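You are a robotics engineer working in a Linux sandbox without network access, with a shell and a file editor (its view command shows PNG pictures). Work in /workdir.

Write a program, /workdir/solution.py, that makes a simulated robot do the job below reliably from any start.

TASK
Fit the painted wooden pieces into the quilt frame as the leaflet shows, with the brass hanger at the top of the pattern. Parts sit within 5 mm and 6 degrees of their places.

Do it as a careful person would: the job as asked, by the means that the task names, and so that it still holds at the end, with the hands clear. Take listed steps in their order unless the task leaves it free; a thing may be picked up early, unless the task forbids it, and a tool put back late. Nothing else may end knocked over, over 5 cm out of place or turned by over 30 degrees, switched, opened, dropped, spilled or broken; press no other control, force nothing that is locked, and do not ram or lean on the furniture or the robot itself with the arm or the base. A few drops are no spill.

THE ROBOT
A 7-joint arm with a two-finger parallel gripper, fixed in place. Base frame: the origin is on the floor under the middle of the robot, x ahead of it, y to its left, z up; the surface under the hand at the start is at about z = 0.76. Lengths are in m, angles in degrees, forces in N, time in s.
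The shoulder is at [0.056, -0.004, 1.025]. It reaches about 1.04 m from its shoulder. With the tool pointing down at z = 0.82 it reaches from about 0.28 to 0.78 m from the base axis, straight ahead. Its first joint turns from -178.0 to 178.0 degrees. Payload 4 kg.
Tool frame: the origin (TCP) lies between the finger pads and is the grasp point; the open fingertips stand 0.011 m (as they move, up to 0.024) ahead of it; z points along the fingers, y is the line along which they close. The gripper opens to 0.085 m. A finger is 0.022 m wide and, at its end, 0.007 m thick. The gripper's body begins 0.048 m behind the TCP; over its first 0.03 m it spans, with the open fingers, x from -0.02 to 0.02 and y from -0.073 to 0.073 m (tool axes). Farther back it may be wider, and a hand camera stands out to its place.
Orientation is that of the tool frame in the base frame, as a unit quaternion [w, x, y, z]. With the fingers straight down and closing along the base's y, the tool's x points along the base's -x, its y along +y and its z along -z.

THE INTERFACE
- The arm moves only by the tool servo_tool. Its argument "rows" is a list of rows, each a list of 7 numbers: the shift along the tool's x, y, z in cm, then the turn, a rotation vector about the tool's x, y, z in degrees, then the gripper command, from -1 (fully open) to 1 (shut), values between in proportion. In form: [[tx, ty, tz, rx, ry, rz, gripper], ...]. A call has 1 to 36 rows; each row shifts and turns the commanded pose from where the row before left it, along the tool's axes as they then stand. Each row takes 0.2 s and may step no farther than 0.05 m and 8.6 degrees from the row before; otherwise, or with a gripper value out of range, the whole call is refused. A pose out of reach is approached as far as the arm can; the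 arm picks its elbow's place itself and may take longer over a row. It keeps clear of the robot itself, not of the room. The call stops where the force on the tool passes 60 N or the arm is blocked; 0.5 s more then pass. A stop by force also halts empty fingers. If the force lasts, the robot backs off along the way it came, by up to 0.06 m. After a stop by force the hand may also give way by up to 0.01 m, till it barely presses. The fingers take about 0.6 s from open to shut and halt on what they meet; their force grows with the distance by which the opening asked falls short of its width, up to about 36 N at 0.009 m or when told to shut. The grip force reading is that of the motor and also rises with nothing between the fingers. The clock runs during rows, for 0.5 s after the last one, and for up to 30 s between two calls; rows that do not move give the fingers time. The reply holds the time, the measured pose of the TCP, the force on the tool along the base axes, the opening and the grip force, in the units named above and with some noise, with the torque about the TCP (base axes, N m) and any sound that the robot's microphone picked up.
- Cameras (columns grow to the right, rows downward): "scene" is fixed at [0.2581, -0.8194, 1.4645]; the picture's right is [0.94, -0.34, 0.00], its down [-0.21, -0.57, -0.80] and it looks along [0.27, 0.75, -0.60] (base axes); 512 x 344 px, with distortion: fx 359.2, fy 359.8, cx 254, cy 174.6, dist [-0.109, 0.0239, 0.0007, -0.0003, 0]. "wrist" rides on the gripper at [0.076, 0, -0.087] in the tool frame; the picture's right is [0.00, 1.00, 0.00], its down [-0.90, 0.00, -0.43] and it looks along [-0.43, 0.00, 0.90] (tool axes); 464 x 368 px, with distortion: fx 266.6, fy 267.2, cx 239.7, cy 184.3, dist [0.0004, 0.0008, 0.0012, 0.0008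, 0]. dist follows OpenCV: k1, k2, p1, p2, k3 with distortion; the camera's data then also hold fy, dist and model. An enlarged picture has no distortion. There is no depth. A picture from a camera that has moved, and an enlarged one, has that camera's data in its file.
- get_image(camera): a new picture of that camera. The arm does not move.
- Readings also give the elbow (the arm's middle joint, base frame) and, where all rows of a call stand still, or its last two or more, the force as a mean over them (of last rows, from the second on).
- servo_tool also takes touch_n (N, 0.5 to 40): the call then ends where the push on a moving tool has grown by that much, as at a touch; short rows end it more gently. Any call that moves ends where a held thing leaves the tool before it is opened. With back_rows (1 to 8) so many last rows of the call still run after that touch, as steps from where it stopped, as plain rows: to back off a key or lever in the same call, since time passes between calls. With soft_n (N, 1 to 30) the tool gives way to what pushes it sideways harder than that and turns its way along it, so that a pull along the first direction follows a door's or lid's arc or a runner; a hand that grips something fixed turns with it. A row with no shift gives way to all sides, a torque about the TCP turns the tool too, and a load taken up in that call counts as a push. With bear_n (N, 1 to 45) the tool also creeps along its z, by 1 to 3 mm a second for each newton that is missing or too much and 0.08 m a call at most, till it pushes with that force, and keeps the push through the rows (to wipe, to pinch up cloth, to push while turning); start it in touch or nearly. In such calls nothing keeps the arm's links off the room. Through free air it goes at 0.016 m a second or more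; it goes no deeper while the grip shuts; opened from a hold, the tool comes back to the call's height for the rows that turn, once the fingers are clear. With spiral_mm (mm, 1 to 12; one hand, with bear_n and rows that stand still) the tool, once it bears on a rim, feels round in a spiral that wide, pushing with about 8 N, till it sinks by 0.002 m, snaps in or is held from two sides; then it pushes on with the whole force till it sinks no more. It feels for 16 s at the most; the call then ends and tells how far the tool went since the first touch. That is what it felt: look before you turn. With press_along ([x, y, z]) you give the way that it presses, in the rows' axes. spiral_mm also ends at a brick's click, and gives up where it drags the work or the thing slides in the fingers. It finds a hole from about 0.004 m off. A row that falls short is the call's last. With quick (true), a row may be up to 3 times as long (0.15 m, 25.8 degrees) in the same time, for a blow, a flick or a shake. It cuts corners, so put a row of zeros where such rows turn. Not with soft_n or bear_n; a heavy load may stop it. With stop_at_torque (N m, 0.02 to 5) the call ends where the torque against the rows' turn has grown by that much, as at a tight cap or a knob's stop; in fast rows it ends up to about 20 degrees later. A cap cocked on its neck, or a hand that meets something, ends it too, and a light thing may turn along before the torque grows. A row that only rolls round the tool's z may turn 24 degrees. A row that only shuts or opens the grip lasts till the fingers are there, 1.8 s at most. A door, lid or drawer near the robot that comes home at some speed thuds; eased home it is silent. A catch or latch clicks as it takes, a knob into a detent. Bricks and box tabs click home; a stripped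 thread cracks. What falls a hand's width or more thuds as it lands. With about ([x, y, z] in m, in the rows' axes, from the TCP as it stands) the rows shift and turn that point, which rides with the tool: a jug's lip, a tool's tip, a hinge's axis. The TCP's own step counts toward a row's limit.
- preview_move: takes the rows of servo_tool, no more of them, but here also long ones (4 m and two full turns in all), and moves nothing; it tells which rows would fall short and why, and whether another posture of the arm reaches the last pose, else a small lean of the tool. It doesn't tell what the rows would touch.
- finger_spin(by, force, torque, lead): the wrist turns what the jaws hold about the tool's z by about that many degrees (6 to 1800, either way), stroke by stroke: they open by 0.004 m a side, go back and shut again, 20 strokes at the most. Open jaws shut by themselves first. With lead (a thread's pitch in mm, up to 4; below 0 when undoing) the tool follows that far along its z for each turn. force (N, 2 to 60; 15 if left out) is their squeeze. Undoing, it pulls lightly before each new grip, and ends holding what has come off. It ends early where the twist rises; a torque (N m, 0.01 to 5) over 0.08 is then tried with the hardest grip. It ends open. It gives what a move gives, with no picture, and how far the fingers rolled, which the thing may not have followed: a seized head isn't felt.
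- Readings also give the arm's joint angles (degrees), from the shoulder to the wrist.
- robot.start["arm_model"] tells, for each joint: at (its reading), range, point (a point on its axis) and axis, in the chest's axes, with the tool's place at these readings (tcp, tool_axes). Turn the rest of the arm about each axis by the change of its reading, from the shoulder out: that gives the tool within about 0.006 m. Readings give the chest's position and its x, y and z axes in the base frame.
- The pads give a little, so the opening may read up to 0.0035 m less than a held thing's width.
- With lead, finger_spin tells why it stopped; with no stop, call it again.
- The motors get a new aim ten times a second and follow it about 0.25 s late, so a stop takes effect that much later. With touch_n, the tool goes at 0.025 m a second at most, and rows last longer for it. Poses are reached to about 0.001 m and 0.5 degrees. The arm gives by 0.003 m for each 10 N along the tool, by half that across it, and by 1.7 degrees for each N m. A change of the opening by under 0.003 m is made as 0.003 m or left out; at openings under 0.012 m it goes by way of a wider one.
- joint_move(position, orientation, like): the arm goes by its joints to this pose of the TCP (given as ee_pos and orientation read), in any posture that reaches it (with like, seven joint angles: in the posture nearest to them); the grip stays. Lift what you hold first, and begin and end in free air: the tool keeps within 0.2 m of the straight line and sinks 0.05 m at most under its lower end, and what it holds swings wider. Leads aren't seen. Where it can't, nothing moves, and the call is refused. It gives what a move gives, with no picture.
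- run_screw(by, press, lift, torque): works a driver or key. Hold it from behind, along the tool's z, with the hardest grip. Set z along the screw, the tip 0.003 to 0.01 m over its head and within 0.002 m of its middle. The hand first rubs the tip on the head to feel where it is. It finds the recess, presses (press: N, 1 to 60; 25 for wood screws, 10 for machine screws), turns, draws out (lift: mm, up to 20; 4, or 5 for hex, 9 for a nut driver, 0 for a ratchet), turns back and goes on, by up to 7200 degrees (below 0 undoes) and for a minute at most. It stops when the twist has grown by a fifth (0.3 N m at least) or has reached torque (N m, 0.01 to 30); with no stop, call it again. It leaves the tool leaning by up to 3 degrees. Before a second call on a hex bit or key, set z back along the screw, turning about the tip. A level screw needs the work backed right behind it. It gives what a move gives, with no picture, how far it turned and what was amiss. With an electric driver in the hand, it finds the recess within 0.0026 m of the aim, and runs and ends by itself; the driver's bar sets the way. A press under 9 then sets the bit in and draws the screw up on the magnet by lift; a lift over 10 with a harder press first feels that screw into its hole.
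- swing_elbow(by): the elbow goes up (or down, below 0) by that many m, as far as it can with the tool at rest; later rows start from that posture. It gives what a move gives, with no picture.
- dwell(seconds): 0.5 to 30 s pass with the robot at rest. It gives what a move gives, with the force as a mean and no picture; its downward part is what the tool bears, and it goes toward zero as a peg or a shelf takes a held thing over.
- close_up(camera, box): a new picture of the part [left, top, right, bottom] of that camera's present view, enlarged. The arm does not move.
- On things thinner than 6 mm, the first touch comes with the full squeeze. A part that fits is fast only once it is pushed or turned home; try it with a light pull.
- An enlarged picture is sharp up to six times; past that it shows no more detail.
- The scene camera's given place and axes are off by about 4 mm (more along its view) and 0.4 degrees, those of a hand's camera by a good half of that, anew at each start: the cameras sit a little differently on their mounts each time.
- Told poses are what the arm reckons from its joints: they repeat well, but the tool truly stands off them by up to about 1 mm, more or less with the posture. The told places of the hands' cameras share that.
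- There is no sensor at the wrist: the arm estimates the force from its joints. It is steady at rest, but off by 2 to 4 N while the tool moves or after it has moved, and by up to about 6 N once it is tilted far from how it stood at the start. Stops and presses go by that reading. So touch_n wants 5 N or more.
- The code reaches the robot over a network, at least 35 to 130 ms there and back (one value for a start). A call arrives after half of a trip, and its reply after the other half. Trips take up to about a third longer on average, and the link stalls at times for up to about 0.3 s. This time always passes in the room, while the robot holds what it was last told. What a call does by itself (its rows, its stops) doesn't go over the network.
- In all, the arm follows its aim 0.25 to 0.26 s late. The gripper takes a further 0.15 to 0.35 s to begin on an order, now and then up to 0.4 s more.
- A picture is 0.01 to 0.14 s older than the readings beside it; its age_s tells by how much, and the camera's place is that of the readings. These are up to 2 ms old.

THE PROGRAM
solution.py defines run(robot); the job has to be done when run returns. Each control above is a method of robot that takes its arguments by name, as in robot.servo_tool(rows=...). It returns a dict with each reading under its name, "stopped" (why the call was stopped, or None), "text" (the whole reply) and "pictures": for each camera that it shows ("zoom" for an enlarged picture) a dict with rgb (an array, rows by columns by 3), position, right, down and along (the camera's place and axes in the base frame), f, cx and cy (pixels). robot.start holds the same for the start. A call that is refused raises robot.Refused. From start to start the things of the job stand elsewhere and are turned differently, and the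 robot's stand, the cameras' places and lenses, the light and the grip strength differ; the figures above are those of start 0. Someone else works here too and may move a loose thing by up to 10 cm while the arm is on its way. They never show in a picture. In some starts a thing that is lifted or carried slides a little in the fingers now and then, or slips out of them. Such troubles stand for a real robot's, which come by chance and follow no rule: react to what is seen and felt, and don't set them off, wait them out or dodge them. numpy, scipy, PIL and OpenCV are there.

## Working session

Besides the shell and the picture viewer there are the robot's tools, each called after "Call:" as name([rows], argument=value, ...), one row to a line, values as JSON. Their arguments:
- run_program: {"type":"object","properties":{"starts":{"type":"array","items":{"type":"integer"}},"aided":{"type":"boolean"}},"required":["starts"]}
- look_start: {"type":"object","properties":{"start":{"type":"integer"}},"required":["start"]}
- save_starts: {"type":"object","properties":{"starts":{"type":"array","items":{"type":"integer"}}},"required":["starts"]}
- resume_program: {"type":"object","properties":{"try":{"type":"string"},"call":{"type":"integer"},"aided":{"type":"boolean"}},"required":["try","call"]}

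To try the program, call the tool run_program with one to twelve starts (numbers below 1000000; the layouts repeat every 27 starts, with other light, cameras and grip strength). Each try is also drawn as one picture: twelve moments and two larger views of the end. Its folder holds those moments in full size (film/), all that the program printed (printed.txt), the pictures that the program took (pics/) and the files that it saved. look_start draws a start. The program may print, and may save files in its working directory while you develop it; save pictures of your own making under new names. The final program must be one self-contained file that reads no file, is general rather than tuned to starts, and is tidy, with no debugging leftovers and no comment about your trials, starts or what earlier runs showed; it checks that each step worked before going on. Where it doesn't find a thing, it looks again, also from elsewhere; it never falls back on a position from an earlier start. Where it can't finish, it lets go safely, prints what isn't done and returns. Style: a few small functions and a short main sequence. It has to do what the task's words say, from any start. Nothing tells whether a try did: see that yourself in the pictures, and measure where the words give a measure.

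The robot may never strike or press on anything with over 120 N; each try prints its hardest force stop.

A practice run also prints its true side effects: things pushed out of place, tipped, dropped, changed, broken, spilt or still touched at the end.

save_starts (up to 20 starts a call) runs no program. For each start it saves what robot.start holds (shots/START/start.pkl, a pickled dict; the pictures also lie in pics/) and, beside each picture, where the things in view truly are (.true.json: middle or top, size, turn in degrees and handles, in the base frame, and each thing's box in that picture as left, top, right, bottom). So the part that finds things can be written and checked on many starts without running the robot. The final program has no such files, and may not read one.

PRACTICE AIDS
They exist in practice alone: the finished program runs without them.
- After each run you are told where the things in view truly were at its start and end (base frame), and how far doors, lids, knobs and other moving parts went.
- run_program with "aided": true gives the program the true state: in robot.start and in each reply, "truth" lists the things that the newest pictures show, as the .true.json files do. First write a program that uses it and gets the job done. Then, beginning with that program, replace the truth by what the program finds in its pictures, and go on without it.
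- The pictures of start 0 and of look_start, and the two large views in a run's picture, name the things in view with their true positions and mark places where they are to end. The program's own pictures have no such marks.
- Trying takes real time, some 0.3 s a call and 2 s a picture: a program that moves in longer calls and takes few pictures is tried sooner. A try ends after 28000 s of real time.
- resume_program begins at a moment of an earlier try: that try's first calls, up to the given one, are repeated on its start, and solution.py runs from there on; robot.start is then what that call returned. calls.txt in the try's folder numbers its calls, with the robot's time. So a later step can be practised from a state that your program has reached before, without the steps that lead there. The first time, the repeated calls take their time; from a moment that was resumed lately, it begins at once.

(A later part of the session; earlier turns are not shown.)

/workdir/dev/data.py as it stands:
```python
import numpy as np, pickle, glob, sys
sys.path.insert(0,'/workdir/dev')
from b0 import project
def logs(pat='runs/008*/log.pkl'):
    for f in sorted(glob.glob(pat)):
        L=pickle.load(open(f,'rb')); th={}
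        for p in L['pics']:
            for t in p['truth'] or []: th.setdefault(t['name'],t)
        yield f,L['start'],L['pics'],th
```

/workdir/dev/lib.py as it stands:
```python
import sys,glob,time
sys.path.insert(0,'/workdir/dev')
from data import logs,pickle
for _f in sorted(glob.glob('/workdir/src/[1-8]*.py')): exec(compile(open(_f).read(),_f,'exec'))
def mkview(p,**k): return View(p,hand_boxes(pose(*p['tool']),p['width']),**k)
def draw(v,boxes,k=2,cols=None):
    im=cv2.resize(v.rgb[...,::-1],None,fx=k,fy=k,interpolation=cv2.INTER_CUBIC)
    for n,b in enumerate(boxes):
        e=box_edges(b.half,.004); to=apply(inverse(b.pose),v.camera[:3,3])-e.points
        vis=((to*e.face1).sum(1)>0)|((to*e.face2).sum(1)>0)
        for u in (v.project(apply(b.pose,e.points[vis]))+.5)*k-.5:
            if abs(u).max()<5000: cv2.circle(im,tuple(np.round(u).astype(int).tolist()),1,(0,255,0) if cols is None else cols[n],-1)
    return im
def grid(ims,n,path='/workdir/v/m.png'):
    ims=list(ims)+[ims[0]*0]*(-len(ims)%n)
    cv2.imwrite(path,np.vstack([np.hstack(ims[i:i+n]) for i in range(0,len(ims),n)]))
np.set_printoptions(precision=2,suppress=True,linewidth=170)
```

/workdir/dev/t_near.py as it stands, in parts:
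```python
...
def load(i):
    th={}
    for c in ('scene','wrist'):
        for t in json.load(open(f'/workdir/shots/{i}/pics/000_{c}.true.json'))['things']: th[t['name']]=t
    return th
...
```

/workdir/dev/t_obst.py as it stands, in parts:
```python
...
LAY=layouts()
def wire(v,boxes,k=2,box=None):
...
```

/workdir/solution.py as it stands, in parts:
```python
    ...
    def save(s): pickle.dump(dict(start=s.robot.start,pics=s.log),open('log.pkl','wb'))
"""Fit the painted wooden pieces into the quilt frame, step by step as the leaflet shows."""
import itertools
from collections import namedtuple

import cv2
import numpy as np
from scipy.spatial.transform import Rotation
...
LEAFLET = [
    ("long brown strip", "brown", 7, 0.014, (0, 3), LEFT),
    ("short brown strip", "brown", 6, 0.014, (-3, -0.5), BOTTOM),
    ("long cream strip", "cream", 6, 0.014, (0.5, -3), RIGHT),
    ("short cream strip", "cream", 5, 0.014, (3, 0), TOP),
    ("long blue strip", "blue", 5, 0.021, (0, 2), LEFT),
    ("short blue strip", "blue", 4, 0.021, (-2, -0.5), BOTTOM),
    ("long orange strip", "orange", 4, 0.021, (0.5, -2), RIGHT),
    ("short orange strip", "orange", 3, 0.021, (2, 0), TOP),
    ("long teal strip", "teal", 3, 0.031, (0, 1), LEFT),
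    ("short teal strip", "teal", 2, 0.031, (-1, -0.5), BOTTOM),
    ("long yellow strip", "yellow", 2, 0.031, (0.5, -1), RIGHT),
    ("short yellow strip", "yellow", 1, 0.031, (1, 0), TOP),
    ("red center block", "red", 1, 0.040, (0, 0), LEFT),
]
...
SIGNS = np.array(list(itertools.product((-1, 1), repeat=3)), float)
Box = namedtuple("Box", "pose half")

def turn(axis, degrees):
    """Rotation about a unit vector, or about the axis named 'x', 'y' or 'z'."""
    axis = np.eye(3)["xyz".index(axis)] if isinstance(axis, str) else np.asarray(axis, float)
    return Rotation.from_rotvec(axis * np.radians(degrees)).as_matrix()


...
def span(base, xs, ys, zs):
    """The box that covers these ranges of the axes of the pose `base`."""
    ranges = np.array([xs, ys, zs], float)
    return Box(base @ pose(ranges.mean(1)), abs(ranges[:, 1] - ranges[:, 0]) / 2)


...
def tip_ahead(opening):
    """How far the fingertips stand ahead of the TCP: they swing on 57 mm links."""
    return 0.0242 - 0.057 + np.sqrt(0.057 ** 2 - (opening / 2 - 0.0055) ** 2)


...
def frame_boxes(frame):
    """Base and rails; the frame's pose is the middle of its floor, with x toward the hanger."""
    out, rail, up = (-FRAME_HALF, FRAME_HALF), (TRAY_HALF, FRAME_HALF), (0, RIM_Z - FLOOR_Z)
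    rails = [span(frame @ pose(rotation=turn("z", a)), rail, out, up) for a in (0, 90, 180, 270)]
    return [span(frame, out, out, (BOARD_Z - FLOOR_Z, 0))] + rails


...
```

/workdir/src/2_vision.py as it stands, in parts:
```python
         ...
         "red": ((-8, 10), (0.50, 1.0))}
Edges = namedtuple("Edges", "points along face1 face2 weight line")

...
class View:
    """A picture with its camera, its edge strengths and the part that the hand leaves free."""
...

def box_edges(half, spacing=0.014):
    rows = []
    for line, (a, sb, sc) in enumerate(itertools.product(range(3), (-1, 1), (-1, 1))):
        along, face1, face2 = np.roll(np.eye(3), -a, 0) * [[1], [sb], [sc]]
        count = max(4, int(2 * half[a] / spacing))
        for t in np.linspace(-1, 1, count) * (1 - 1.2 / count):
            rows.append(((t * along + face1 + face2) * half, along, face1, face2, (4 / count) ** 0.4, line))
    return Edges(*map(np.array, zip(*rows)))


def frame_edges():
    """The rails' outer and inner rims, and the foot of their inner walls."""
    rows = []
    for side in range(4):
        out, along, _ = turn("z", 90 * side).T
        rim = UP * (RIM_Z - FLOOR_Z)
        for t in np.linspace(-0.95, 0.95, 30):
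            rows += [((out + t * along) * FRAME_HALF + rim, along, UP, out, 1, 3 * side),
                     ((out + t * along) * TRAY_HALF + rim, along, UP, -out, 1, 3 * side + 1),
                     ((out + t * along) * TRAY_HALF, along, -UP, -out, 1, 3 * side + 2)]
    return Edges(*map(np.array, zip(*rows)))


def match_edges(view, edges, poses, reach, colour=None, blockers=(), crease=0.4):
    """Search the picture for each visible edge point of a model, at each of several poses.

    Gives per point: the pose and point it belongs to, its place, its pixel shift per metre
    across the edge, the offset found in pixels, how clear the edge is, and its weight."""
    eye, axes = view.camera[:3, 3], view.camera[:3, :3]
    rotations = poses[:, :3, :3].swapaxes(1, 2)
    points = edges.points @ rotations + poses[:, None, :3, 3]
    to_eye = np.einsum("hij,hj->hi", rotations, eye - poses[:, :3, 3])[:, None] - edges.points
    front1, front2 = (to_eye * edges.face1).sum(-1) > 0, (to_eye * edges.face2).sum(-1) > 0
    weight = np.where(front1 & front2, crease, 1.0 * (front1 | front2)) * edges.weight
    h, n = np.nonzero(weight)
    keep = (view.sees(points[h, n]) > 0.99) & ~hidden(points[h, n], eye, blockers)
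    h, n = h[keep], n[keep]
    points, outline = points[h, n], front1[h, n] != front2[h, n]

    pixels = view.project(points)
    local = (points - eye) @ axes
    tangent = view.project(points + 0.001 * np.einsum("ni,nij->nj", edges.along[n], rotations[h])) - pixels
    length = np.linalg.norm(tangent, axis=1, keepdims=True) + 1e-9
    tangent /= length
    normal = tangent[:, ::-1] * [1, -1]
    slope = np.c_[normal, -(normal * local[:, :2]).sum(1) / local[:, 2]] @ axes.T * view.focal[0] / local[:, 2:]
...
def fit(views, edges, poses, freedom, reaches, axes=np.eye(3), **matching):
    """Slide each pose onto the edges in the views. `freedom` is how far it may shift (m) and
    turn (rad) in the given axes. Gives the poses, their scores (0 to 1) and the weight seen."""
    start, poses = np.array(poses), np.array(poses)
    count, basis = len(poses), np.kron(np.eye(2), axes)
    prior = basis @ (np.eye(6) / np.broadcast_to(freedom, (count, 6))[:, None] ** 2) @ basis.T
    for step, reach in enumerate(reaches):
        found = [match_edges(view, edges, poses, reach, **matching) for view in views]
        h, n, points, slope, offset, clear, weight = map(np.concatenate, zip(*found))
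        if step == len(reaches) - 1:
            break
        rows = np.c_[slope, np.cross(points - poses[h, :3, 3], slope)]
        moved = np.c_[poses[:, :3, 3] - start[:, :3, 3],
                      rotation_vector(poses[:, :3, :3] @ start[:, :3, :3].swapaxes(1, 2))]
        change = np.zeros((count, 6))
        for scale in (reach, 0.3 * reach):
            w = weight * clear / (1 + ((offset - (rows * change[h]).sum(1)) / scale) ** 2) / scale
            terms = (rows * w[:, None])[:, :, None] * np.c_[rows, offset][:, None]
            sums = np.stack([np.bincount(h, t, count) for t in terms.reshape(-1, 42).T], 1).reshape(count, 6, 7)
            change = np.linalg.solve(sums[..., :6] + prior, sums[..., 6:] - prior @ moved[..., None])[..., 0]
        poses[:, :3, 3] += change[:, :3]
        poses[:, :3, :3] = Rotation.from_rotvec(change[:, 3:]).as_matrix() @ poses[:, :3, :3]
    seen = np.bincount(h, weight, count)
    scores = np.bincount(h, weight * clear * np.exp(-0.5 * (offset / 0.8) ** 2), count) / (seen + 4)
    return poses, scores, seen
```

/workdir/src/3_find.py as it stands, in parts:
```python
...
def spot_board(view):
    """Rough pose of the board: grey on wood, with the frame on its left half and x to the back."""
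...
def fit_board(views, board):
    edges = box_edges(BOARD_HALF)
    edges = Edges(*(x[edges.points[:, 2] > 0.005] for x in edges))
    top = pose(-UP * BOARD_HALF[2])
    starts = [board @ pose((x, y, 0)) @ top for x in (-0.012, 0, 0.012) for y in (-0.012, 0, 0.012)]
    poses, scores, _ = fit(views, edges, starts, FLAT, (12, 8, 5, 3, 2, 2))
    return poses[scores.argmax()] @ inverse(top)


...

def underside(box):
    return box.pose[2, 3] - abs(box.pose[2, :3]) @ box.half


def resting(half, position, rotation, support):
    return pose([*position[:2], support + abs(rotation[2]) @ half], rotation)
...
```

```bash
cd /workdir && cat > src/1_model.py <<'E'
"""Fit the painted wooden pieces into the quilt frame, step by step as the leaflet shows.

Board, frame and pieces are boxes whose edges are fitted to pictures from the hand's camera.
A piece that lies on its side, askew or far off is first laid flat on the board. From there it
goes into the frame one end first and is slid outward against its neighbour.
"""
import itertools
from collections import namedtuple

import cv2
import numpy as np
from scipy.spatial.transform import Rotation

# ---------------------------------------------------------------- geometry

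UP = np.array([0.0, 0.0, 1.0])
DOWN = np.diag([1.0, -1.0, -1.0])
SIGNS = np.array(list(itertools.product((-1, 1), repeat=3)), float)
Box = namedtuple("Box", "pose half")


def turn(axis, degrees):
    """Rotation about a unit vector, or about the axis named 'x', 'y' or 'z'."""
    axis = np.eye(3)["xyz".index(axis)] if isinstance(axis, str) else np.asarray(axis, float)
    return rotation_from(axis * np.radians(degrees))


def rotation_from(vector):
    return Rotation.from_rotvec(vector).as_matrix()


def rotation_vector(rotation):
    return Rotation.from_matrix(rotation).as_rotvec()


def swing(first, second):
    """Rotation vector of the shortest turn from one unit vector to another."""
    axis = np.cross(first, second)
    return unit(axis) * np.arctan2(np.linalg.norm(axis), first @ second)


def unit(vector):
    return vector / (np.linalg.norm(vector) + 1e-12)


def heading(vector):
    return np.degrees(np.arctan2(vector[1], vector[0]))


def wrap(degrees):
    return (degrees + 180) % 360 - 180


def pose(position=(0, 0, 0), rotation=np.eye(3)):
    result = np.eye(4)
    result[:3, :3], result[:3, 3] = rotation, position
    return result


def inverse(p):
    return pose(-p[:3, :3].T @ p[:3, 3], p[:3, :3].T)


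def shifted(p, shift):
    return pose(p[:3, 3] + shift, p[:3, :3])


def turned_about(point, rotation):
    return pose(point - rotation @ point, rotation)


def apply(p, points):
    return np.asarray(points, float) @ p[:3, :3].T + p[:3, 3]


def distance(first, second):
    """Metres and degrees between two poses."""
    change = inverse(first) @ second
    return np.linalg.norm(change[:3, 3]), np.degrees(np.linalg.norm(rotation_vector(change[:3, :3])))


def corners(box):
    return apply(box.pose, SIGNS * box.half)


def underside(box):
    return box.pose[2, 3] - abs(box.pose[2, :3]) @ box.half


def span(base, xs, ys, zs):
    """The box that covers these ranges of the axes of the pose `base`."""
    ranges = np.array([xs, ys, zs], float)
    return Box(base @ pose(ranges.mean(1)), abs(ranges[:, 1] - ranges[:, 0]) / 2)


def moved(p, boxes):
    return [Box(p @ box.pose, box.half) for box in boxes]


def gaps(first, second, far=0.04):
    """Clearance, up to `far`, between each box of one list and each of another; below 0 in overlap."""
    (pa, ha), (pb, hb) = (map(np.array, zip(*boxes)) for boxes in (first, second))
    apart = pa[:, None, :3, 3] - pb[None, :, :3, 3]
    outside = np.maximum(abs(np.einsum("abi,bij->abj", apart, pb[:, :3, :3])) - hb, 0)
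    a, b = np.nonzero(np.linalg.norm(outside, axis=-1) < np.linalg.norm(ha, axis=1)[:, None] + far)
    ra, rb = pa[a, :3, :3], pb[b, :3, :3]
    crossed = np.cross(ra.swapaxes(1, 2)[:, :, None], rb.swapaxes(1, 2)[:, None]).reshape(-1, 9, 3)
    length = np.linalg.norm(crossed, axis=-1, keepdims=True)
    crossed = np.where(length > 1e-3, crossed / (length + 1e-12), UP)
    axes = np.concatenate([ra.swapaxes(1, 2), rb.swapaxes(1, 2), crossed], 1)
    free = abs(axes @ apart[a, b, :, None]) - abs(axes @ ra) @ ha[a, :, None] - abs(axes @ rb) @ hb[b, :, None]
    result = np.full(apart.shape[:2], far)
    result[a, b] = np.minimum(free.max((1, 2)), far)
    return result


# ---------------------------------------------------------------- the job and the hand

CELL, PLAY, CHAMFER = 0.026, 0.0003, 0.0012
DESK_Z, BOARD_Z, FLOOR_Z, RIM_Z = 0.760, 0.772, 0.789, 0.795
BOARD_HALF = np.array([0.15, 0.385, 0.006])
FRAME_HALF, TRAY_HALF = 0.111, 0.0912
PAD_HALF, WIDEST = 0.011, 0.085

# The leaflet's steps: colour, length in cells, height, middle in cells (toward the hanger,
# to the left) and the side of the frame that the piece is laid against.
TOP, LEFT, BOTTOM, RIGHT, MIDDLE = (1, 0), (0, 1), (-1, 0), (0, -1), (0, 0)
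LEAFLET = [
    ("long brown strip", "brown", 7, 0.014, (0, 3), LEFT),
    ("short brown strip", "brown", 6, 0.014, (-3, -0.5), BOTTOM),
    ("long cream strip", "cream", 6, 0.014, (0.5, -3), RIGHT),
    ("short cream strip", "cream", 5, 0.014, (3, 0), TOP),
    ("long blue strip", "blue", 5, 0.021, (0, 2), LEFT),
    ("short blue strip", "blue", 4, 0.021, (-2, -0.5), BOTTOM),
    ("long orange strip", "orange", 4, 0.021, (0.5, -2), RIGHT),
    ("short orange strip", "orange", 3, 0.021, (2, 0), TOP),
    ("long teal strip", "teal", 3, 0.031, (0, 1), LEFT),
    ("short teal strip", "teal", 2, 0.031, (-1, -0.5), BOTTOM),
    ("long yellow strip", "yellow", 2, 0.031, (0.5, -1), RIGHT),
    ("short yellow strip", "yellow", 1, 0.031, (1, 0), TOP),
    ("red center block", "red", 1, 0.040, (0, 0), MIDDLE),
]


class Piece:
    """A wooden piece: x runs along it, and z is its height as it lies in the frame."""

    def __init__(self, name, colour, cells, height, middle, side):
        self.name, self.colour = name, colour
        self.half = np.array([cells * CELL - PLAY, CELL - PLAY, height]) / 2
        self.outward = np.array([*side, 0.0])
        middle = np.array([*middle, 0]) * CELL
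        ring = 3 - round(middle @ self.outward / CELL)
        snug = TRAY_HALF - (2 * ring + 1) * self.half[1] - middle @ self.outward
        self.place = pose(middle + snug * self.outward + UP * height / 2, turn("z", heading(side) - 90))
        self.pose = None
        self.seated = False

    @property
    def box(self):
        return Box(self.pose, self.half)

    def symmetries(self):
        """The turns that leave the upright piece as it is."""
        step = 90 if self.half[0] == self.half[1] else 180
        return [pose(rotation=turn("z", a) @ turn("x", b)) for a in range(0, 360, step) for b in (0, 180)]


def frame_boxes(frame):
    """Base and rails; the frame's pose is the middle of its floor, with x toward the hanger."""
    out, rail, up = (-FRAME_HALF, FRAME_HALF), (TRAY_HALF, FRAME_HALF), (0, RIM_Z - FLOOR_Z)
    rails = [span(frame @ pose(rotation=turn("z", a)), rail, out, up) for a in (0, 90, 180, 270)]
    return [span(frame, out, out, (BOARD_Z - FLOOR_Z, 0))] + rails


def tip_ahead(opening):
    """How far the fingertips stand ahead of the TCP: they swing on 57 mm links."""
    return 0.0242 - 0.057 + np.sqrt(0.057 ** 2 - (opening / 2 - 0.0055) ** 2)


def hand_boxes(opening):
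    """The hand's bulk in tool axes: pads, fingers and links in pairs, then body, camera and wrist."""
    tip, y = tip_ahead(opening), opening / 2
    joint, knuckle = y + 0.031, y / 4 + 0.063
    finger = [((-PAD_HALF, PAD_HALF), (y, y + 0.0075), (tip - 0.040, tip)),
              ((-0.008, 0.008), (y, y + 0.0135), (tip - 0.040, tip - 0.004)),
              ((-0.014, 0.014), (y, joint), (tip - 0.058, tip - 0.038)),
              ((-0.020, 0.020), (y, (joint + knuckle) / 2), (-0.075, tip - 0.058))]
    body = [((-0.020, 0.020), (-knuckle, knuckle), (-0.095, min(tip - 0.078, -0.048))),
            ((-0.040, 0.040), (-0.040, 0.040), (-0.130, -0.075)),
            ((-0.066, 0.000), (-0.020, 0.020), (-0.135, -0.080)),
            ((0.060, 0.105), (-0.020, 0.020), (-0.135, -0.078)),
            ((0.000, 0.090), (-0.050, 0.050), (-0.200, -0.130)),
            ((-0.048, 0.048), (-0.048, 0.048), (-0.360, -0.130))]
    boxes = [span(np.eye(4), xs, side * np.array(ys), zs) for xs, ys, zs in finger for side in (1, -1)]
    return boxes + [span(np.eye(4), *ranges) for ranges in body]


E
cat > src/5_arm.py <<'E'
# ---------------------------------------------------------------- the arm

UPPER_ARM, FOREARM, WRIST_TO_TCP = 0.4208, 0.3143, 0.3095
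LONGEST_REACH, MOST_TWIST, MOST_BEND = 0.727, 140, 112


class Trouble(Exception):
    """A step went otherwise than planned."""


def pointing(direction, lean=np.zeros(3)):
    """Fingers down with the camera toward a heading, then leant by a rotation vector."""
    return rotation_from(lean) @ turn("z", direction) @ DOWN


class Arm:
    """Moves the tool along straight lines, and keeps count of the pose that it was told to take."""

    def __init__(self, robot):
        self.robot, self.reply = robot, robot.start
        self.aim, self.grip = self.tool, -1.0
        self.mount, self.balance = np.eye(4), np.ones(3)
        points = np.array(robot.start["arm_model"]["point"])
        self.shoulder = np.array(robot.start["chest position"]) + [*points[0, :2], points[1, 2]]

    @property
    def tool(self):
        w, x, y, z = self.reply["orientation"]
        return pose(self.reply["ee_pos"], Rotation.from_quat([x, y, z, w]).as_matrix())

    @property
    def opening(self):
        return self.reply["gripper_width"]

    def wrist(self, tool):
        return tool[:3, 3] - WRIST_TO_TCP * tool[:3, 2] - self.shoulder

    def attitude(self, tool):
        """The tool's lean, its heading, and that heading's twist away from the arm's own."""
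        lean = swing(-UP, tool[:3, 2])
        outward = heading(self.wrist(tool))
        twist = wrap(heading(rotation_from(-lean) @ tool[:3, 0]) - outward)
        return lean, outward + twist, twist

    def reaches(self, tool):
        """Whether the arm can take this pose with its elbow up."""
        wrist = self.wrist(tool)
        length = np.linalg.norm(wrist)
        if length > LONGEST_REACH or np.hypot(*wrist[:2]) < 0.24 or abs(self.attitude(tool)[2]) > MOST_TWIST:
            return False
        along = (length ** 2 + FOREARM ** 2 - UPPER_ARM ** 2) / (2 * length)
        forearm = along * unit(wrist) - np.sqrt(FOREARM ** 2 - along ** 2) * unit(UP - wrist * wrist[2] / length ** 2)
        return unit(forearm) @ tool[:3, 2] > np.cos(np.radians(MOST_BEND))

    def drawn_in(self, tool):
        """The pose, moved toward the robot as far as the reach requires."""
        wrist = self.wrist(tool)
        excess = np.hypot(*wrist[:2]) - np.sqrt((LONGEST_REACH - 0.002) ** 2 - wrist[2] ** 2)
        return shifted(tool, -max(excess, 0) * unit(wrist * [1, 1, 0]))

    def line(self, start, goal, step, turn_step=7.0):
        """Poses along a straight line; the hand never turns through the end of its last joint."""
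        (lean0, heading0, _), (lean1, heading1, _) = self.attitude(start), self.attitude(goal)
        degrees = abs(heading1 - heading0) + np.degrees(np.linalg.norm(lean1 - lean0))
        count = int(max(distance(start, goal)[0] / step, degrees / turn_step)) + 1
        return [pose(start[:3, 3] * (1 - t) + goal[:3, 3] * t,
                     pointing(heading0 * (1 - t) + heading1 * t, lean0 * (1 - t) + lean1 * t))
                for t in np.arange(1, count + 1) / count]

    def follow(self, poses, **guard):
        """Run through the poses, one to a row. Gives the reason if the arm stopped short."""
        for first in range(0, len(poses), 36):
            rows = []
            for target in poses[first:first + 36]:
                change, self.aim = inverse(self.aim) @ target, target
                rows.append([*map(float, change[:3, 3] * 100),
                             *map(float, np.degrees(rotation_vector(change[:3, :3]))), self.grip])
            self.reply = self.robot.servo_tool(rows=rows, **guard)
            metres, degrees = distance(self.tool, self.aim)
            if self.reply["stopped"] or metres > 0.008 or degrees > 3:
                self.aim = self.tool
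                return self.reply["stopped"] or "the arm fell short of its aim"
        return None

    def move(self, goal, step=0.035):
        stopped = self.follow(self.line(self.aim, goal, step) + [goal])
        if stopped:
            raise Trouble(stopped)

    def feel(self, goal, force, step=0.003):
        """Move slowly; tells whether the tool met something on its way."""
        return bool(self.follow(self.line(self.aim, goal, step, 1.5), touch_n=force))

    def open_to(self, opening):
        grip = float(np.clip(1 - 2 * opening / WIDEST, -1, 1))
        if abs(grip - self.grip) > 0.001:
            self.grip = grip
            self.follow([self.aim] * 3)

    def unwind(self):
        """Take the plain elbow-up posture, high over the near part of the desk."""
        outward = heading(self.wrist(self.tool))
        goal = pose([*(self.shoulder + turn("z", outward) @ [0.36, 0, 0])[:2], DESK_Z + 0.34], pointing(outward))
        x, y, z, w = map(float, Rotation.from_matrix(goal[:3, :3]).as_quat())
        self.reply = self.robot.joint_move(position=goal[:3, 3].tolist(), orientation=[w, x, y, z],
                                           like=[float(outward), 5, 0, 85, 0, 90, 0])
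        self.aim = self.tool

    def view(self):
        picture = self.robot.get_image(camera="wrist")["pictures"]["wrist"]
        return View(picture, moved(self.tool, hand_boxes(self.opening)), self.mount, self.balance)


E
python3 - <<'E'
import re
s=open('src/2_vision.py').read()
s=s.lstrip('\n')
s=s.replace('''    points = edges.points @ rotations + poses[:, None, :3, 3]
    to_eye = np.einsum("hij,hj->hi", rotations, eye - poses[:, :3, 3])[:, None] - edges.points
    front1, front2 = (to_eye * edges.face1).sum(-1) > 0, (to_eye * edges.face2).sum(-1) > 0
''','''    to_eye = np.einsum("hij,hj->hi", rotations, eye - poses[:, :3, 3])[:, None] - edges.points
    facing1, facing2 = (to_eye * edges.face1).sum(-1), (to_eye * edges.face2).sum(-1)
    front1, front2 = facing1 > 0, facing2 > 0
    on_face1 = np.where(front1 & front2, 0.5, front1 == (facing1 + facing2 < 0))[..., None]
    points = edges.points - edges.chamfer[:, None] * (on_face1 * edges.face2 + (1 - on_face1) * edges.face1)
    points = points @ rotations + poses[:, None, :3, 3]
''')
s=s.replace('"points along face1 face2 weight line"','"points along face1 face2 chamfer weight line"')
s=s.replace("def box_edges(half, spacing=0.014):","def box_edges(half, chamfer=CHAMFER, spacing=0.012):")
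s=s.replace("along, face1, face2, (4 / count) ** 0.4, line))","along, face1, face2, chamfer, (4 / count) ** 0.4, line))")
s=s.replace("along, UP, out, 1, 3 * side)","along, UP, out, 0.001, 1, 3 * side)").replace("along, UP, -out, 1, 3 * side + 1)","along, UP, -out, 0.001, 1, 3 * side + 1)").replace("along, -UP, -out, 1, 3 * side + 2)","along, -UP, -out, 0, 1, 3 * side + 2)")
s=s.replace('''    seen = np.bincount(h, weight, count)
    scores = np.bincount(h, weight * clear * np.exp(-0.5 * (offset / 0.8) ** 2), count) / (seen + 4)
    return poses, scores, seen''','''    slots, support = h * 12 + edges.line[n], weight * clear * np.exp(-0.5 * (offset / 0.8) ** 2)
    seen, met = (np.bincount(slots, w, count * 12).reshape(count, 12) for w in (weight, support))
    missing = ((seen - met / 0.3) / (seen + 1.5)).max(1).clip(0, 1)
    return poses, met.sum(1) / (seen.sum(1) + 4) * (1 - 0.5 * missing)''')
s=s.replace("Gives the poses, their scores (0 to 1) and the weight seen.","Gives the poses and their scores, from 0 to 1.")
open('src/2_vision.py','w').write(s.rstrip('\n')+'\n\n\n')
s=open('src/3_find.py').read().lstrip('\n')
s=s.replace("poses, scores, _ = fit(","poses, scores = fit(").replace("edges = box_edges(BOARD_HALF)","edges = box_edges(BOARD_HALF, 0)")
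s=s.replace('''def underside(box):
    return box.pose[2, 3] - abs(box.pose[2, :3]) @ box.half


''','')
open('src/3_find.py','w').write(s.rstrip('\n')+'\n\n\n')
s=open('dev/lib.py').read()
s=s.replace("hand_boxes(pose(*p['tool']),p['width'])","moved(pose(*p['tool']),hand_boxes(p['width']))").replace("box_edges(b.half,.004)","box_edges(b.half,0,.004)")
open('dev/lib.py','w').write(s)
E
cat > dev/exp.py <<'E'
def run(robot):
    import pickle
    out=open('out.txt','w')
    def P(*a): print(*a,file=out,flush=True)
    np.set_printoptions(precision=2,suppress=True,linewidth=170)
    arm=Arm(robot); log=[]
    def pic(tag):
        r=robot.get_image(camera='wrist'); p=dict(r['pictures']['wrist']); p.update(tag=tag,tool=(arm.tool[:3,3],arm.tool[:3,:3]),width=arm.opening,truth=r.get('truth')); log.append(p)
    P(robot.start['joint angles'],robot.start['ee_pos'])
    try: arm.unwind(); P(arm.reply['text'])
    except robot.Refused as e: P('refused',e)
    B=spot_board(View(robot.start['pictures']['scene'])); h=heading(B[:,0])
    def at(p,hd,lean):
        R=B[:3,:3]@turn('z',hd)@turn('y',-lean)@DOWN
        T=pose(apply(B,p),R); P(p,arm.reaches(T)); arm.move(T); P(arm.reply['joint angles'],(arm.tool[:3,3]-T[:3,3])*1e3)
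    at([-.02,.17,.2],0,0); pic('frame')
    for hd in (90,0,-90): at([-.01,.17,.19],hd,0); pic('frame')
    at([-.05,-.3,.25],0,30)
    at([.0,-.37,.12],0,70); pic('gap')
    at([.05,-.37,.17],0,55); pic('gap')
    at([.05,-.28,.17],-30,55); pic('gap')
    at([.12,-.36,.24],0,30); pic('gap')
    at([.03,-.37,.17],30,55); pic('gap')
    at([.1,-.38,.17],75,60); pic('gap')
    at([-.05,-.3,.25],0,30)
    pickle.dump(dict(start=robot.start,pics=log),open('log.pkl','wb'))
E
cat src/*.py dev/exp.py > solution.py
```

```text
(no output)
```

Call:
run_program(starts=[20,9], aided=true)

```text
start 20: the program crashed; ended at 40 s after 19 calls; force stops 0; side effects: none; picture: runs/012_start20/film.png
truly, at the start (base frame, m): red center block middle [0.82, -0.275, 0.773], turned -10.0 degrees; short yellow strip middle [0.672, 0.438, 0.787], turned 5.0 degrees; long yellow strip middle [0.693, -0.208, 0.787], turned -85.0 degrees; short teal strip middle [0.388, 0.484, 0.775], turned 23.0 degrees; long teal strip middle [0.583, -0.2, 0.787], turned -97.0 degrees; short orange strip middle [0.506, -0.073, 0.782], turned -85.0 degrees; long orange strip middle [0.603, -0.032, 0.782], turned -123.0 degrees; short blue strip middle [0.42, -0.19, 0.77], turned 55.0 degrees; long blue strip middle [0.681, -0.081, 0.782], turned -85.0 degrees; short cream strip middle [0.637, -0.187, 0.779], turned 100.0 degrees; long cream strip middle [0.551, 0.525, 0.767], turned -175.0 degrees; short brown strip middle [0.736, -0.086, 0.779], turned -85.0 degrees; long brown strip middle [0.532, 0.425, 0.779], turned 5.0 degrees
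truly, at the end (base frame, m): red center block middle [0.82, -0.275, 0.773], turned -10.0 degrees; short yellow strip middle [0.672, 0.438, 0.787], turned 5.0 degrees; long yellow strip middle [0.693, -0.208, 0.787], turned -85.0 degrees; short teal strip middle [0.388, 0.484, 0.775], turned 23.0 degrees; long teal strip middle [0.583, -0.2, 0.787], turned -97.0 degrees; short orange strip middle [0.506, -0.073, 0.782], turned -85.0 degrees; long orange strip middle [0.603, -0.032, 0.782], turned -123.0 degrees; short blue strip middle [0.42, -0.19, 0.77], turned 55.0 degrees; long blue strip middle [0.681, -0.081, 0.782], turned -85.0 degrees; short cream strip middle [0.637, -0.187, 0.779], turned 100.0 degrees; long cream strip middle [0.551, 0.525, 0.767], turned -175.0 degrees; short brown strip middle [0.736, -0.086, 0.779], turned -85.0 degrees; long brown strip middle [0.532, 0.425, 0.779], turned 5.0 degrees; coin sorter crank middle [0.867, -0.168, 0.833], turned to -0.0 degrees (shut 0.0, open 360.0); magazine middle [0.909, -0.384, 0.87], turned 13.0 degrees; coin sorter middle [0.847, -0.063, 0.85], turned -85.0 degrees
truly, parts that move: coin tube rack slides from 0 (shut) to 40 (open) mm: -0 at the start, -0 to -0 on the way, -0 at the end; coin sorter crank turns from 0 (shut) to 360 (open) degrees: -0 at the start, -0 to -0 on the way, -0 at the end
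Traceback (most recent call last):
  File "solution.py", line 709, in run
    at([.03,-.37,.17],30,55); pic('gap')
    ~~^^^^^^^^^^^^^^^^^^^^^^
  File "solution.py", line 701, in at
    T=pose(apply(B,p),R); P(p,arm.reaches(T)); arm.move(T); P(arm.reply['joint angles'],(arm.tool[:3,3]-T[:3,3])*1e3)
                                               ~~~~~~~~^^^
  File "solution.py", line 661, in move
    raise Trouble(stopped)
<run_path>.Trouble: the arm fell short of its aim

start 9: the program crashed; ended at 39 s after 19 calls; force stops 0; side effects: none; picture: runs/012_start9/film.png
truly, at the start (base frame, m): red center block middle [0.679, -0.356, 0.792], turned 126.0 degrees; short yellow strip middle [0.832, 0.374, 0.773], turned 7.0 degrees; long yellow strip middle [0.609, -0.14, 0.787], turned -177.0 degrees; short teal strip middle [0.487, 0.42, 0.783], turned -72.0 degrees; long teal strip middle [0.533, -0.3, 0.787], turned -95.0 degrees; short orange strip middle [0.488, -0.155, 0.782], turned -95.0 degrees; long orange strip middle [0.545, -0.174, 0.782], turned -95.0 degrees; short blue strip middle [0.453, -0.253, 0.782], turned 170.0 degrees; long blue strip middle [0.642, -0.254, 0.782], turned -115.0 degrees; short cream strip middle [0.467, -0.386, 0.773], turned 170.0 degrees; long cream strip middle [0.684, 0.374, 0.779], turned -5.0 degrees; short brown strip middle [0.712, -0.21, 0.779], turned -95.0 degrees; long brown strip middle [0.604, 0.33, 0.779], turned -5.0 degrees; grey project board middle [0.609, 0.008, 0.766], turned -95.0 degrees; quilt frame middle [0.634, 0.177, 0.783], turned -95.0 degrees; coin tube rack middle [0.781, -0.203, 0.804], slid to -0.0 (shut 0.0, open 0.04)
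truly, at the end (base frame, m): red center block middle [0.679, -0.356, 0.792], turned 126.0 degrees; short yellow strip middle [0.832, 0.374, 0.773], turned 7.0 degrees; long yellow strip middle [0.609, -0.14, 0.787], turned -177.0 degrees; short teal strip middle [0.487, 0.42, 0.783], turned -72.0 degrees; long teal strip middle [0.533, -0.3, 0.787], turned -95.0 degrees; short orange strip middle [0.488, -0.155, 0.782], turned -95.0 degrees; long orange strip middle [0.545, -0.174, 0.782], turned -95.0 degrees; short blue strip middle [0.453, -0.253, 0.782], turned 170.0 degrees; long blue strip middle [0.642, -0.254, 0.782], turned -115.0 degrees; short cream strip middle [0.467, -0.386, 0.773], turned 170.0 degrees; long cream strip middle [0.684, 0.374, 0.779], turned -5.0 degrees; short brown strip middle [0.712, -0.21, 0.779], turned -95.0 degrees; long brown strip middle [0.604, 0.33, 0.779], turned -5.0 degrees; coin sorter crank middle [0.826, -0.314, 0.833], turned to -0.0 degrees (shut 0.0, open 360.0); magazine middle [0.828, -0.534, 0.87], turned 3.0 degrees; loose notice middle [0.817, -0.578, 0.874], its own corners [[0.769, -0.697, 0.873], [0.906, -0.671, 0.874], [0.866, -0.459, 0.873], [0.728, -0.485, 0.873]], 100% lying open
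truly, parts that move: coin tube rack slides from 0 (shut) to 40 (open) mm: -0 at the start, -0 to -0 on the way, -0 at the end; coin sorter crank turns from 0 (shut) to 360 (open) degrees: -0 at the start, -0 to -0 on the way, -0 at the end
Traceback (most recent call last):
  File "solution.py", line 709, in run
    at([.03,-.37,.17],30,55); pic('gap')
    ~~^^^^^^^^^^^^^^^^^^^^^^
  File "solution.py", line 701, in at
    T=pose(apply(B,p),R); P(p,arm.reaches(T)); arm.move(T); P(arm.reply['joint angles'],(arm.tool[:3,3]-T[:3,3])*1e3)
                                               ~~~~~~~~^^^
  File "solution.py", line 661, in move
    raise Trouble(stopped)
<run_path>.Trouble: the arm fell short of its aim
```

```bash
cd /workdir && cat runs/012*/out.txt | cut -c1-200
```

```text
[6.3, 12.7, 32.6, 80.4, -6.8, 88.8, -154.3] [0.4419, -0.1267, 1.1181]
time_s: 8.6
ee_pos: [0.4015, -0.1133, 1.1]
orientation: [0.0, 0.987, -0.16, 0.001]
force: [0.0, 3.9, -0.4]
torque: [-0.48, 0.04, 0.08]
gripper_width: 0.0853
gripper_force: 0.1
joint angles: [-13.5, 6.2, 5.7, 89.9, -0.6, 83.8, 0.9]
elbow: [0.1041, -0.016, 1.443]
chest position: [-0.0001, 0.0001, 1.0249]
chest axes: [[1.0, 0.0, 0.0], [0.0, 1.0, 0.0], [0.0, 0.0, 1.0]]
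[-0.02, 0.17, 0.2] True
[22.8, 39.5, -13.9, 64.3, 8.8, 77.4, -29.8] [-0.44  0.62 -0.3 ]
[-0.01, 0.17, 0.19] True
[14.0, 44.3, -33.3, 62.7, 22.9, 79.2, 52.2] [-0.28 -0.32 -1.1 ]
[-0.01, 0.17, 0.19] True
[22.8, 40.9, -13.2, 63.6, 8.6, 76.3, -28.6] [-0.68 -0.12 -1.2 ]
[-0.01, 0.17, 0.19] True
[32.7, 40.2, 7.0, 63.8, -4.7, 76.4, -110.0] [-0.18  0.28 -0.4 ]
[-0.05, -0.3, 0.25] True
[-40.6, 18.8, -14.2, 97.2, -18.4, 40.8, 45.5] [ 0.47 -0.02 -0.9 ]
[0.0, -0.37, 0.12] True
[-86.8, 80.5, -71.9, 114.7, -4.1, -19.0, 85.6] [ 0.02  0.17 -0.8 ]
[0.05, -0.37, 0.17] True
[-69.1, 50.9, -53.7, 101.1, -24.9, 0.5, 74.9] [ 1.   -0.45 -0.9 ]
[0.05, -0.28, 0.17] True
[-40.4, 40.5, -46.6, 116.0, -51.8, -43.8, 56.0] [ 0.31  0.04 -1.1 ]
[0.12, -0.36, 0.24] True
[-50.1, 68.0, -94.9, 57.6, -104.5, -75.7, 175.6] [ 1.03  0.48 -1.6 ]
[0.03, -0.37, 0.17] True
[123.3, -43.7, 81.1, 91.8, 43.3, 94.8, 138.9] [0.4593, -0.0246, 1.0545]
time_s: 7.7
ee_pos: [0.419, -0.0221, 1.0999]
orientation: [-0.001, 1.0, -0.029, -0.001]
force: [-1.7, 1.9, 0.1]
torque: [-0.48, -0.18, 0.06]
gripper_width: 0.0851
gripper_force: 0.0
joint angles: [0.1, 6.4, 4.4, 89.7, -0.6, 84.0, 1.1]
elbow: [0.1069, -0.0052, 1.443]
chest position: [-0.0001, 0.0002, 1.0248]
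chest axes: [[1.0, 0.0, 0.0], [0.0, 1.0, 0.0], [0.0, 0.0, 1.0]]
[-0.02, 0.17, 0.2] True
[15.4, 37.6, -3.2, 66.8, 2.0, 75.9, -24.8] [ 1.42 -0.56 -0.3 ]
[-0.01, 0.17, 0.19] True
[5.3, 41.1, -23.6, 65.5, 16.0, 76.3, 56.3] [ 1.18 -0.91 -0.4 ]
[-0.01, 0.17, 0.19] True
[15.5, 38.9, -2.2, 66.0, 1.4, 75.0, -24.0] [ 1.18 -1.21  0.  ]
[-0.01, 0.17, 0.19] True
[26.3, 39.4, 19.0, 66.5, -12.3, 75.9, -104.5] [ 1.18 -0.71 -0.3 ]
[-0.05, -0.3, 0.25] True
[-43.6, 17.7, 0.0, 98.0, -26.7, 42.7, 53.9] [-0.22 -0.97  0.1 ]
[0.0, -0.37, 0.12] True
[-101.6, 86.2, -78.3, 114.6, -23.8, -20.2, 110.0] [-0.82 -1.23  1.1 ]
[0.05, -0.37, 0.17] True
[-82.4, 50.7, -53.5, 101.2, -50.2, 1.5, 100.8] [-0.25 -1.5   0.  ]
[0.05, -0.28, 0.17] True
[-63.8, 52.4, -67.4, 116.6, -52.9, -58.8, 69.2] [ 0.24 -1.21  0.7 ]
[0.12, -0.36, 0.24] True
[-63.5, 68.5, -96.8, 58.6, -102.9, -76.5, 175.0] [-0.41 -1.13  0.7 ]
[0.03, -0.37, 0.17] True
```

```bash
cd /workdir
cd dev && cat > t_obst3.py <<'E'
from t_obst import *
def pics(folder):
    out=[]
    for f in sorted(glob.glob(f'/workdir/runs/{folder}/pics/*_wrist.json')):
        j=json.load(open(f)); j['rgb']=cv2.imread(f.replace('.json','.png'))[...,::-1].copy(); out.append(j)
    return out
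P=pics('012_start20'); print(P[1].keys())
B=LAY[20][0]
def boxes(B):
    M=B@pose((.267,-.52,0),turn('z',8))
    return [span(M,(-.1025,.1025),(-.135,.135),(.094,.102)),span(B,(.17,.39),(-.68,-.42),(-.012,.094)),
      span(B,(.150,.215),(-.272,-.118),(-.012,.008)),span(B,(.178,.215),(-.25,-.14),(-.012,.085)),span(B,(.19,.31),(-.272,-.118),(.085,.17)),span(B,(.225,.265),(-.33,-.27),(.035,.105))]
grid([wire(View(p),boxes(B),1.7) for p in P[5:9]],2)
E
python3 t_obst3.py
```

```text
dict_keys(['position', 'right', 'down', 'along', 'f', 'cx', 'cy', 'fy', 'dist', 'model', 'age_s', 'rgb'])
```

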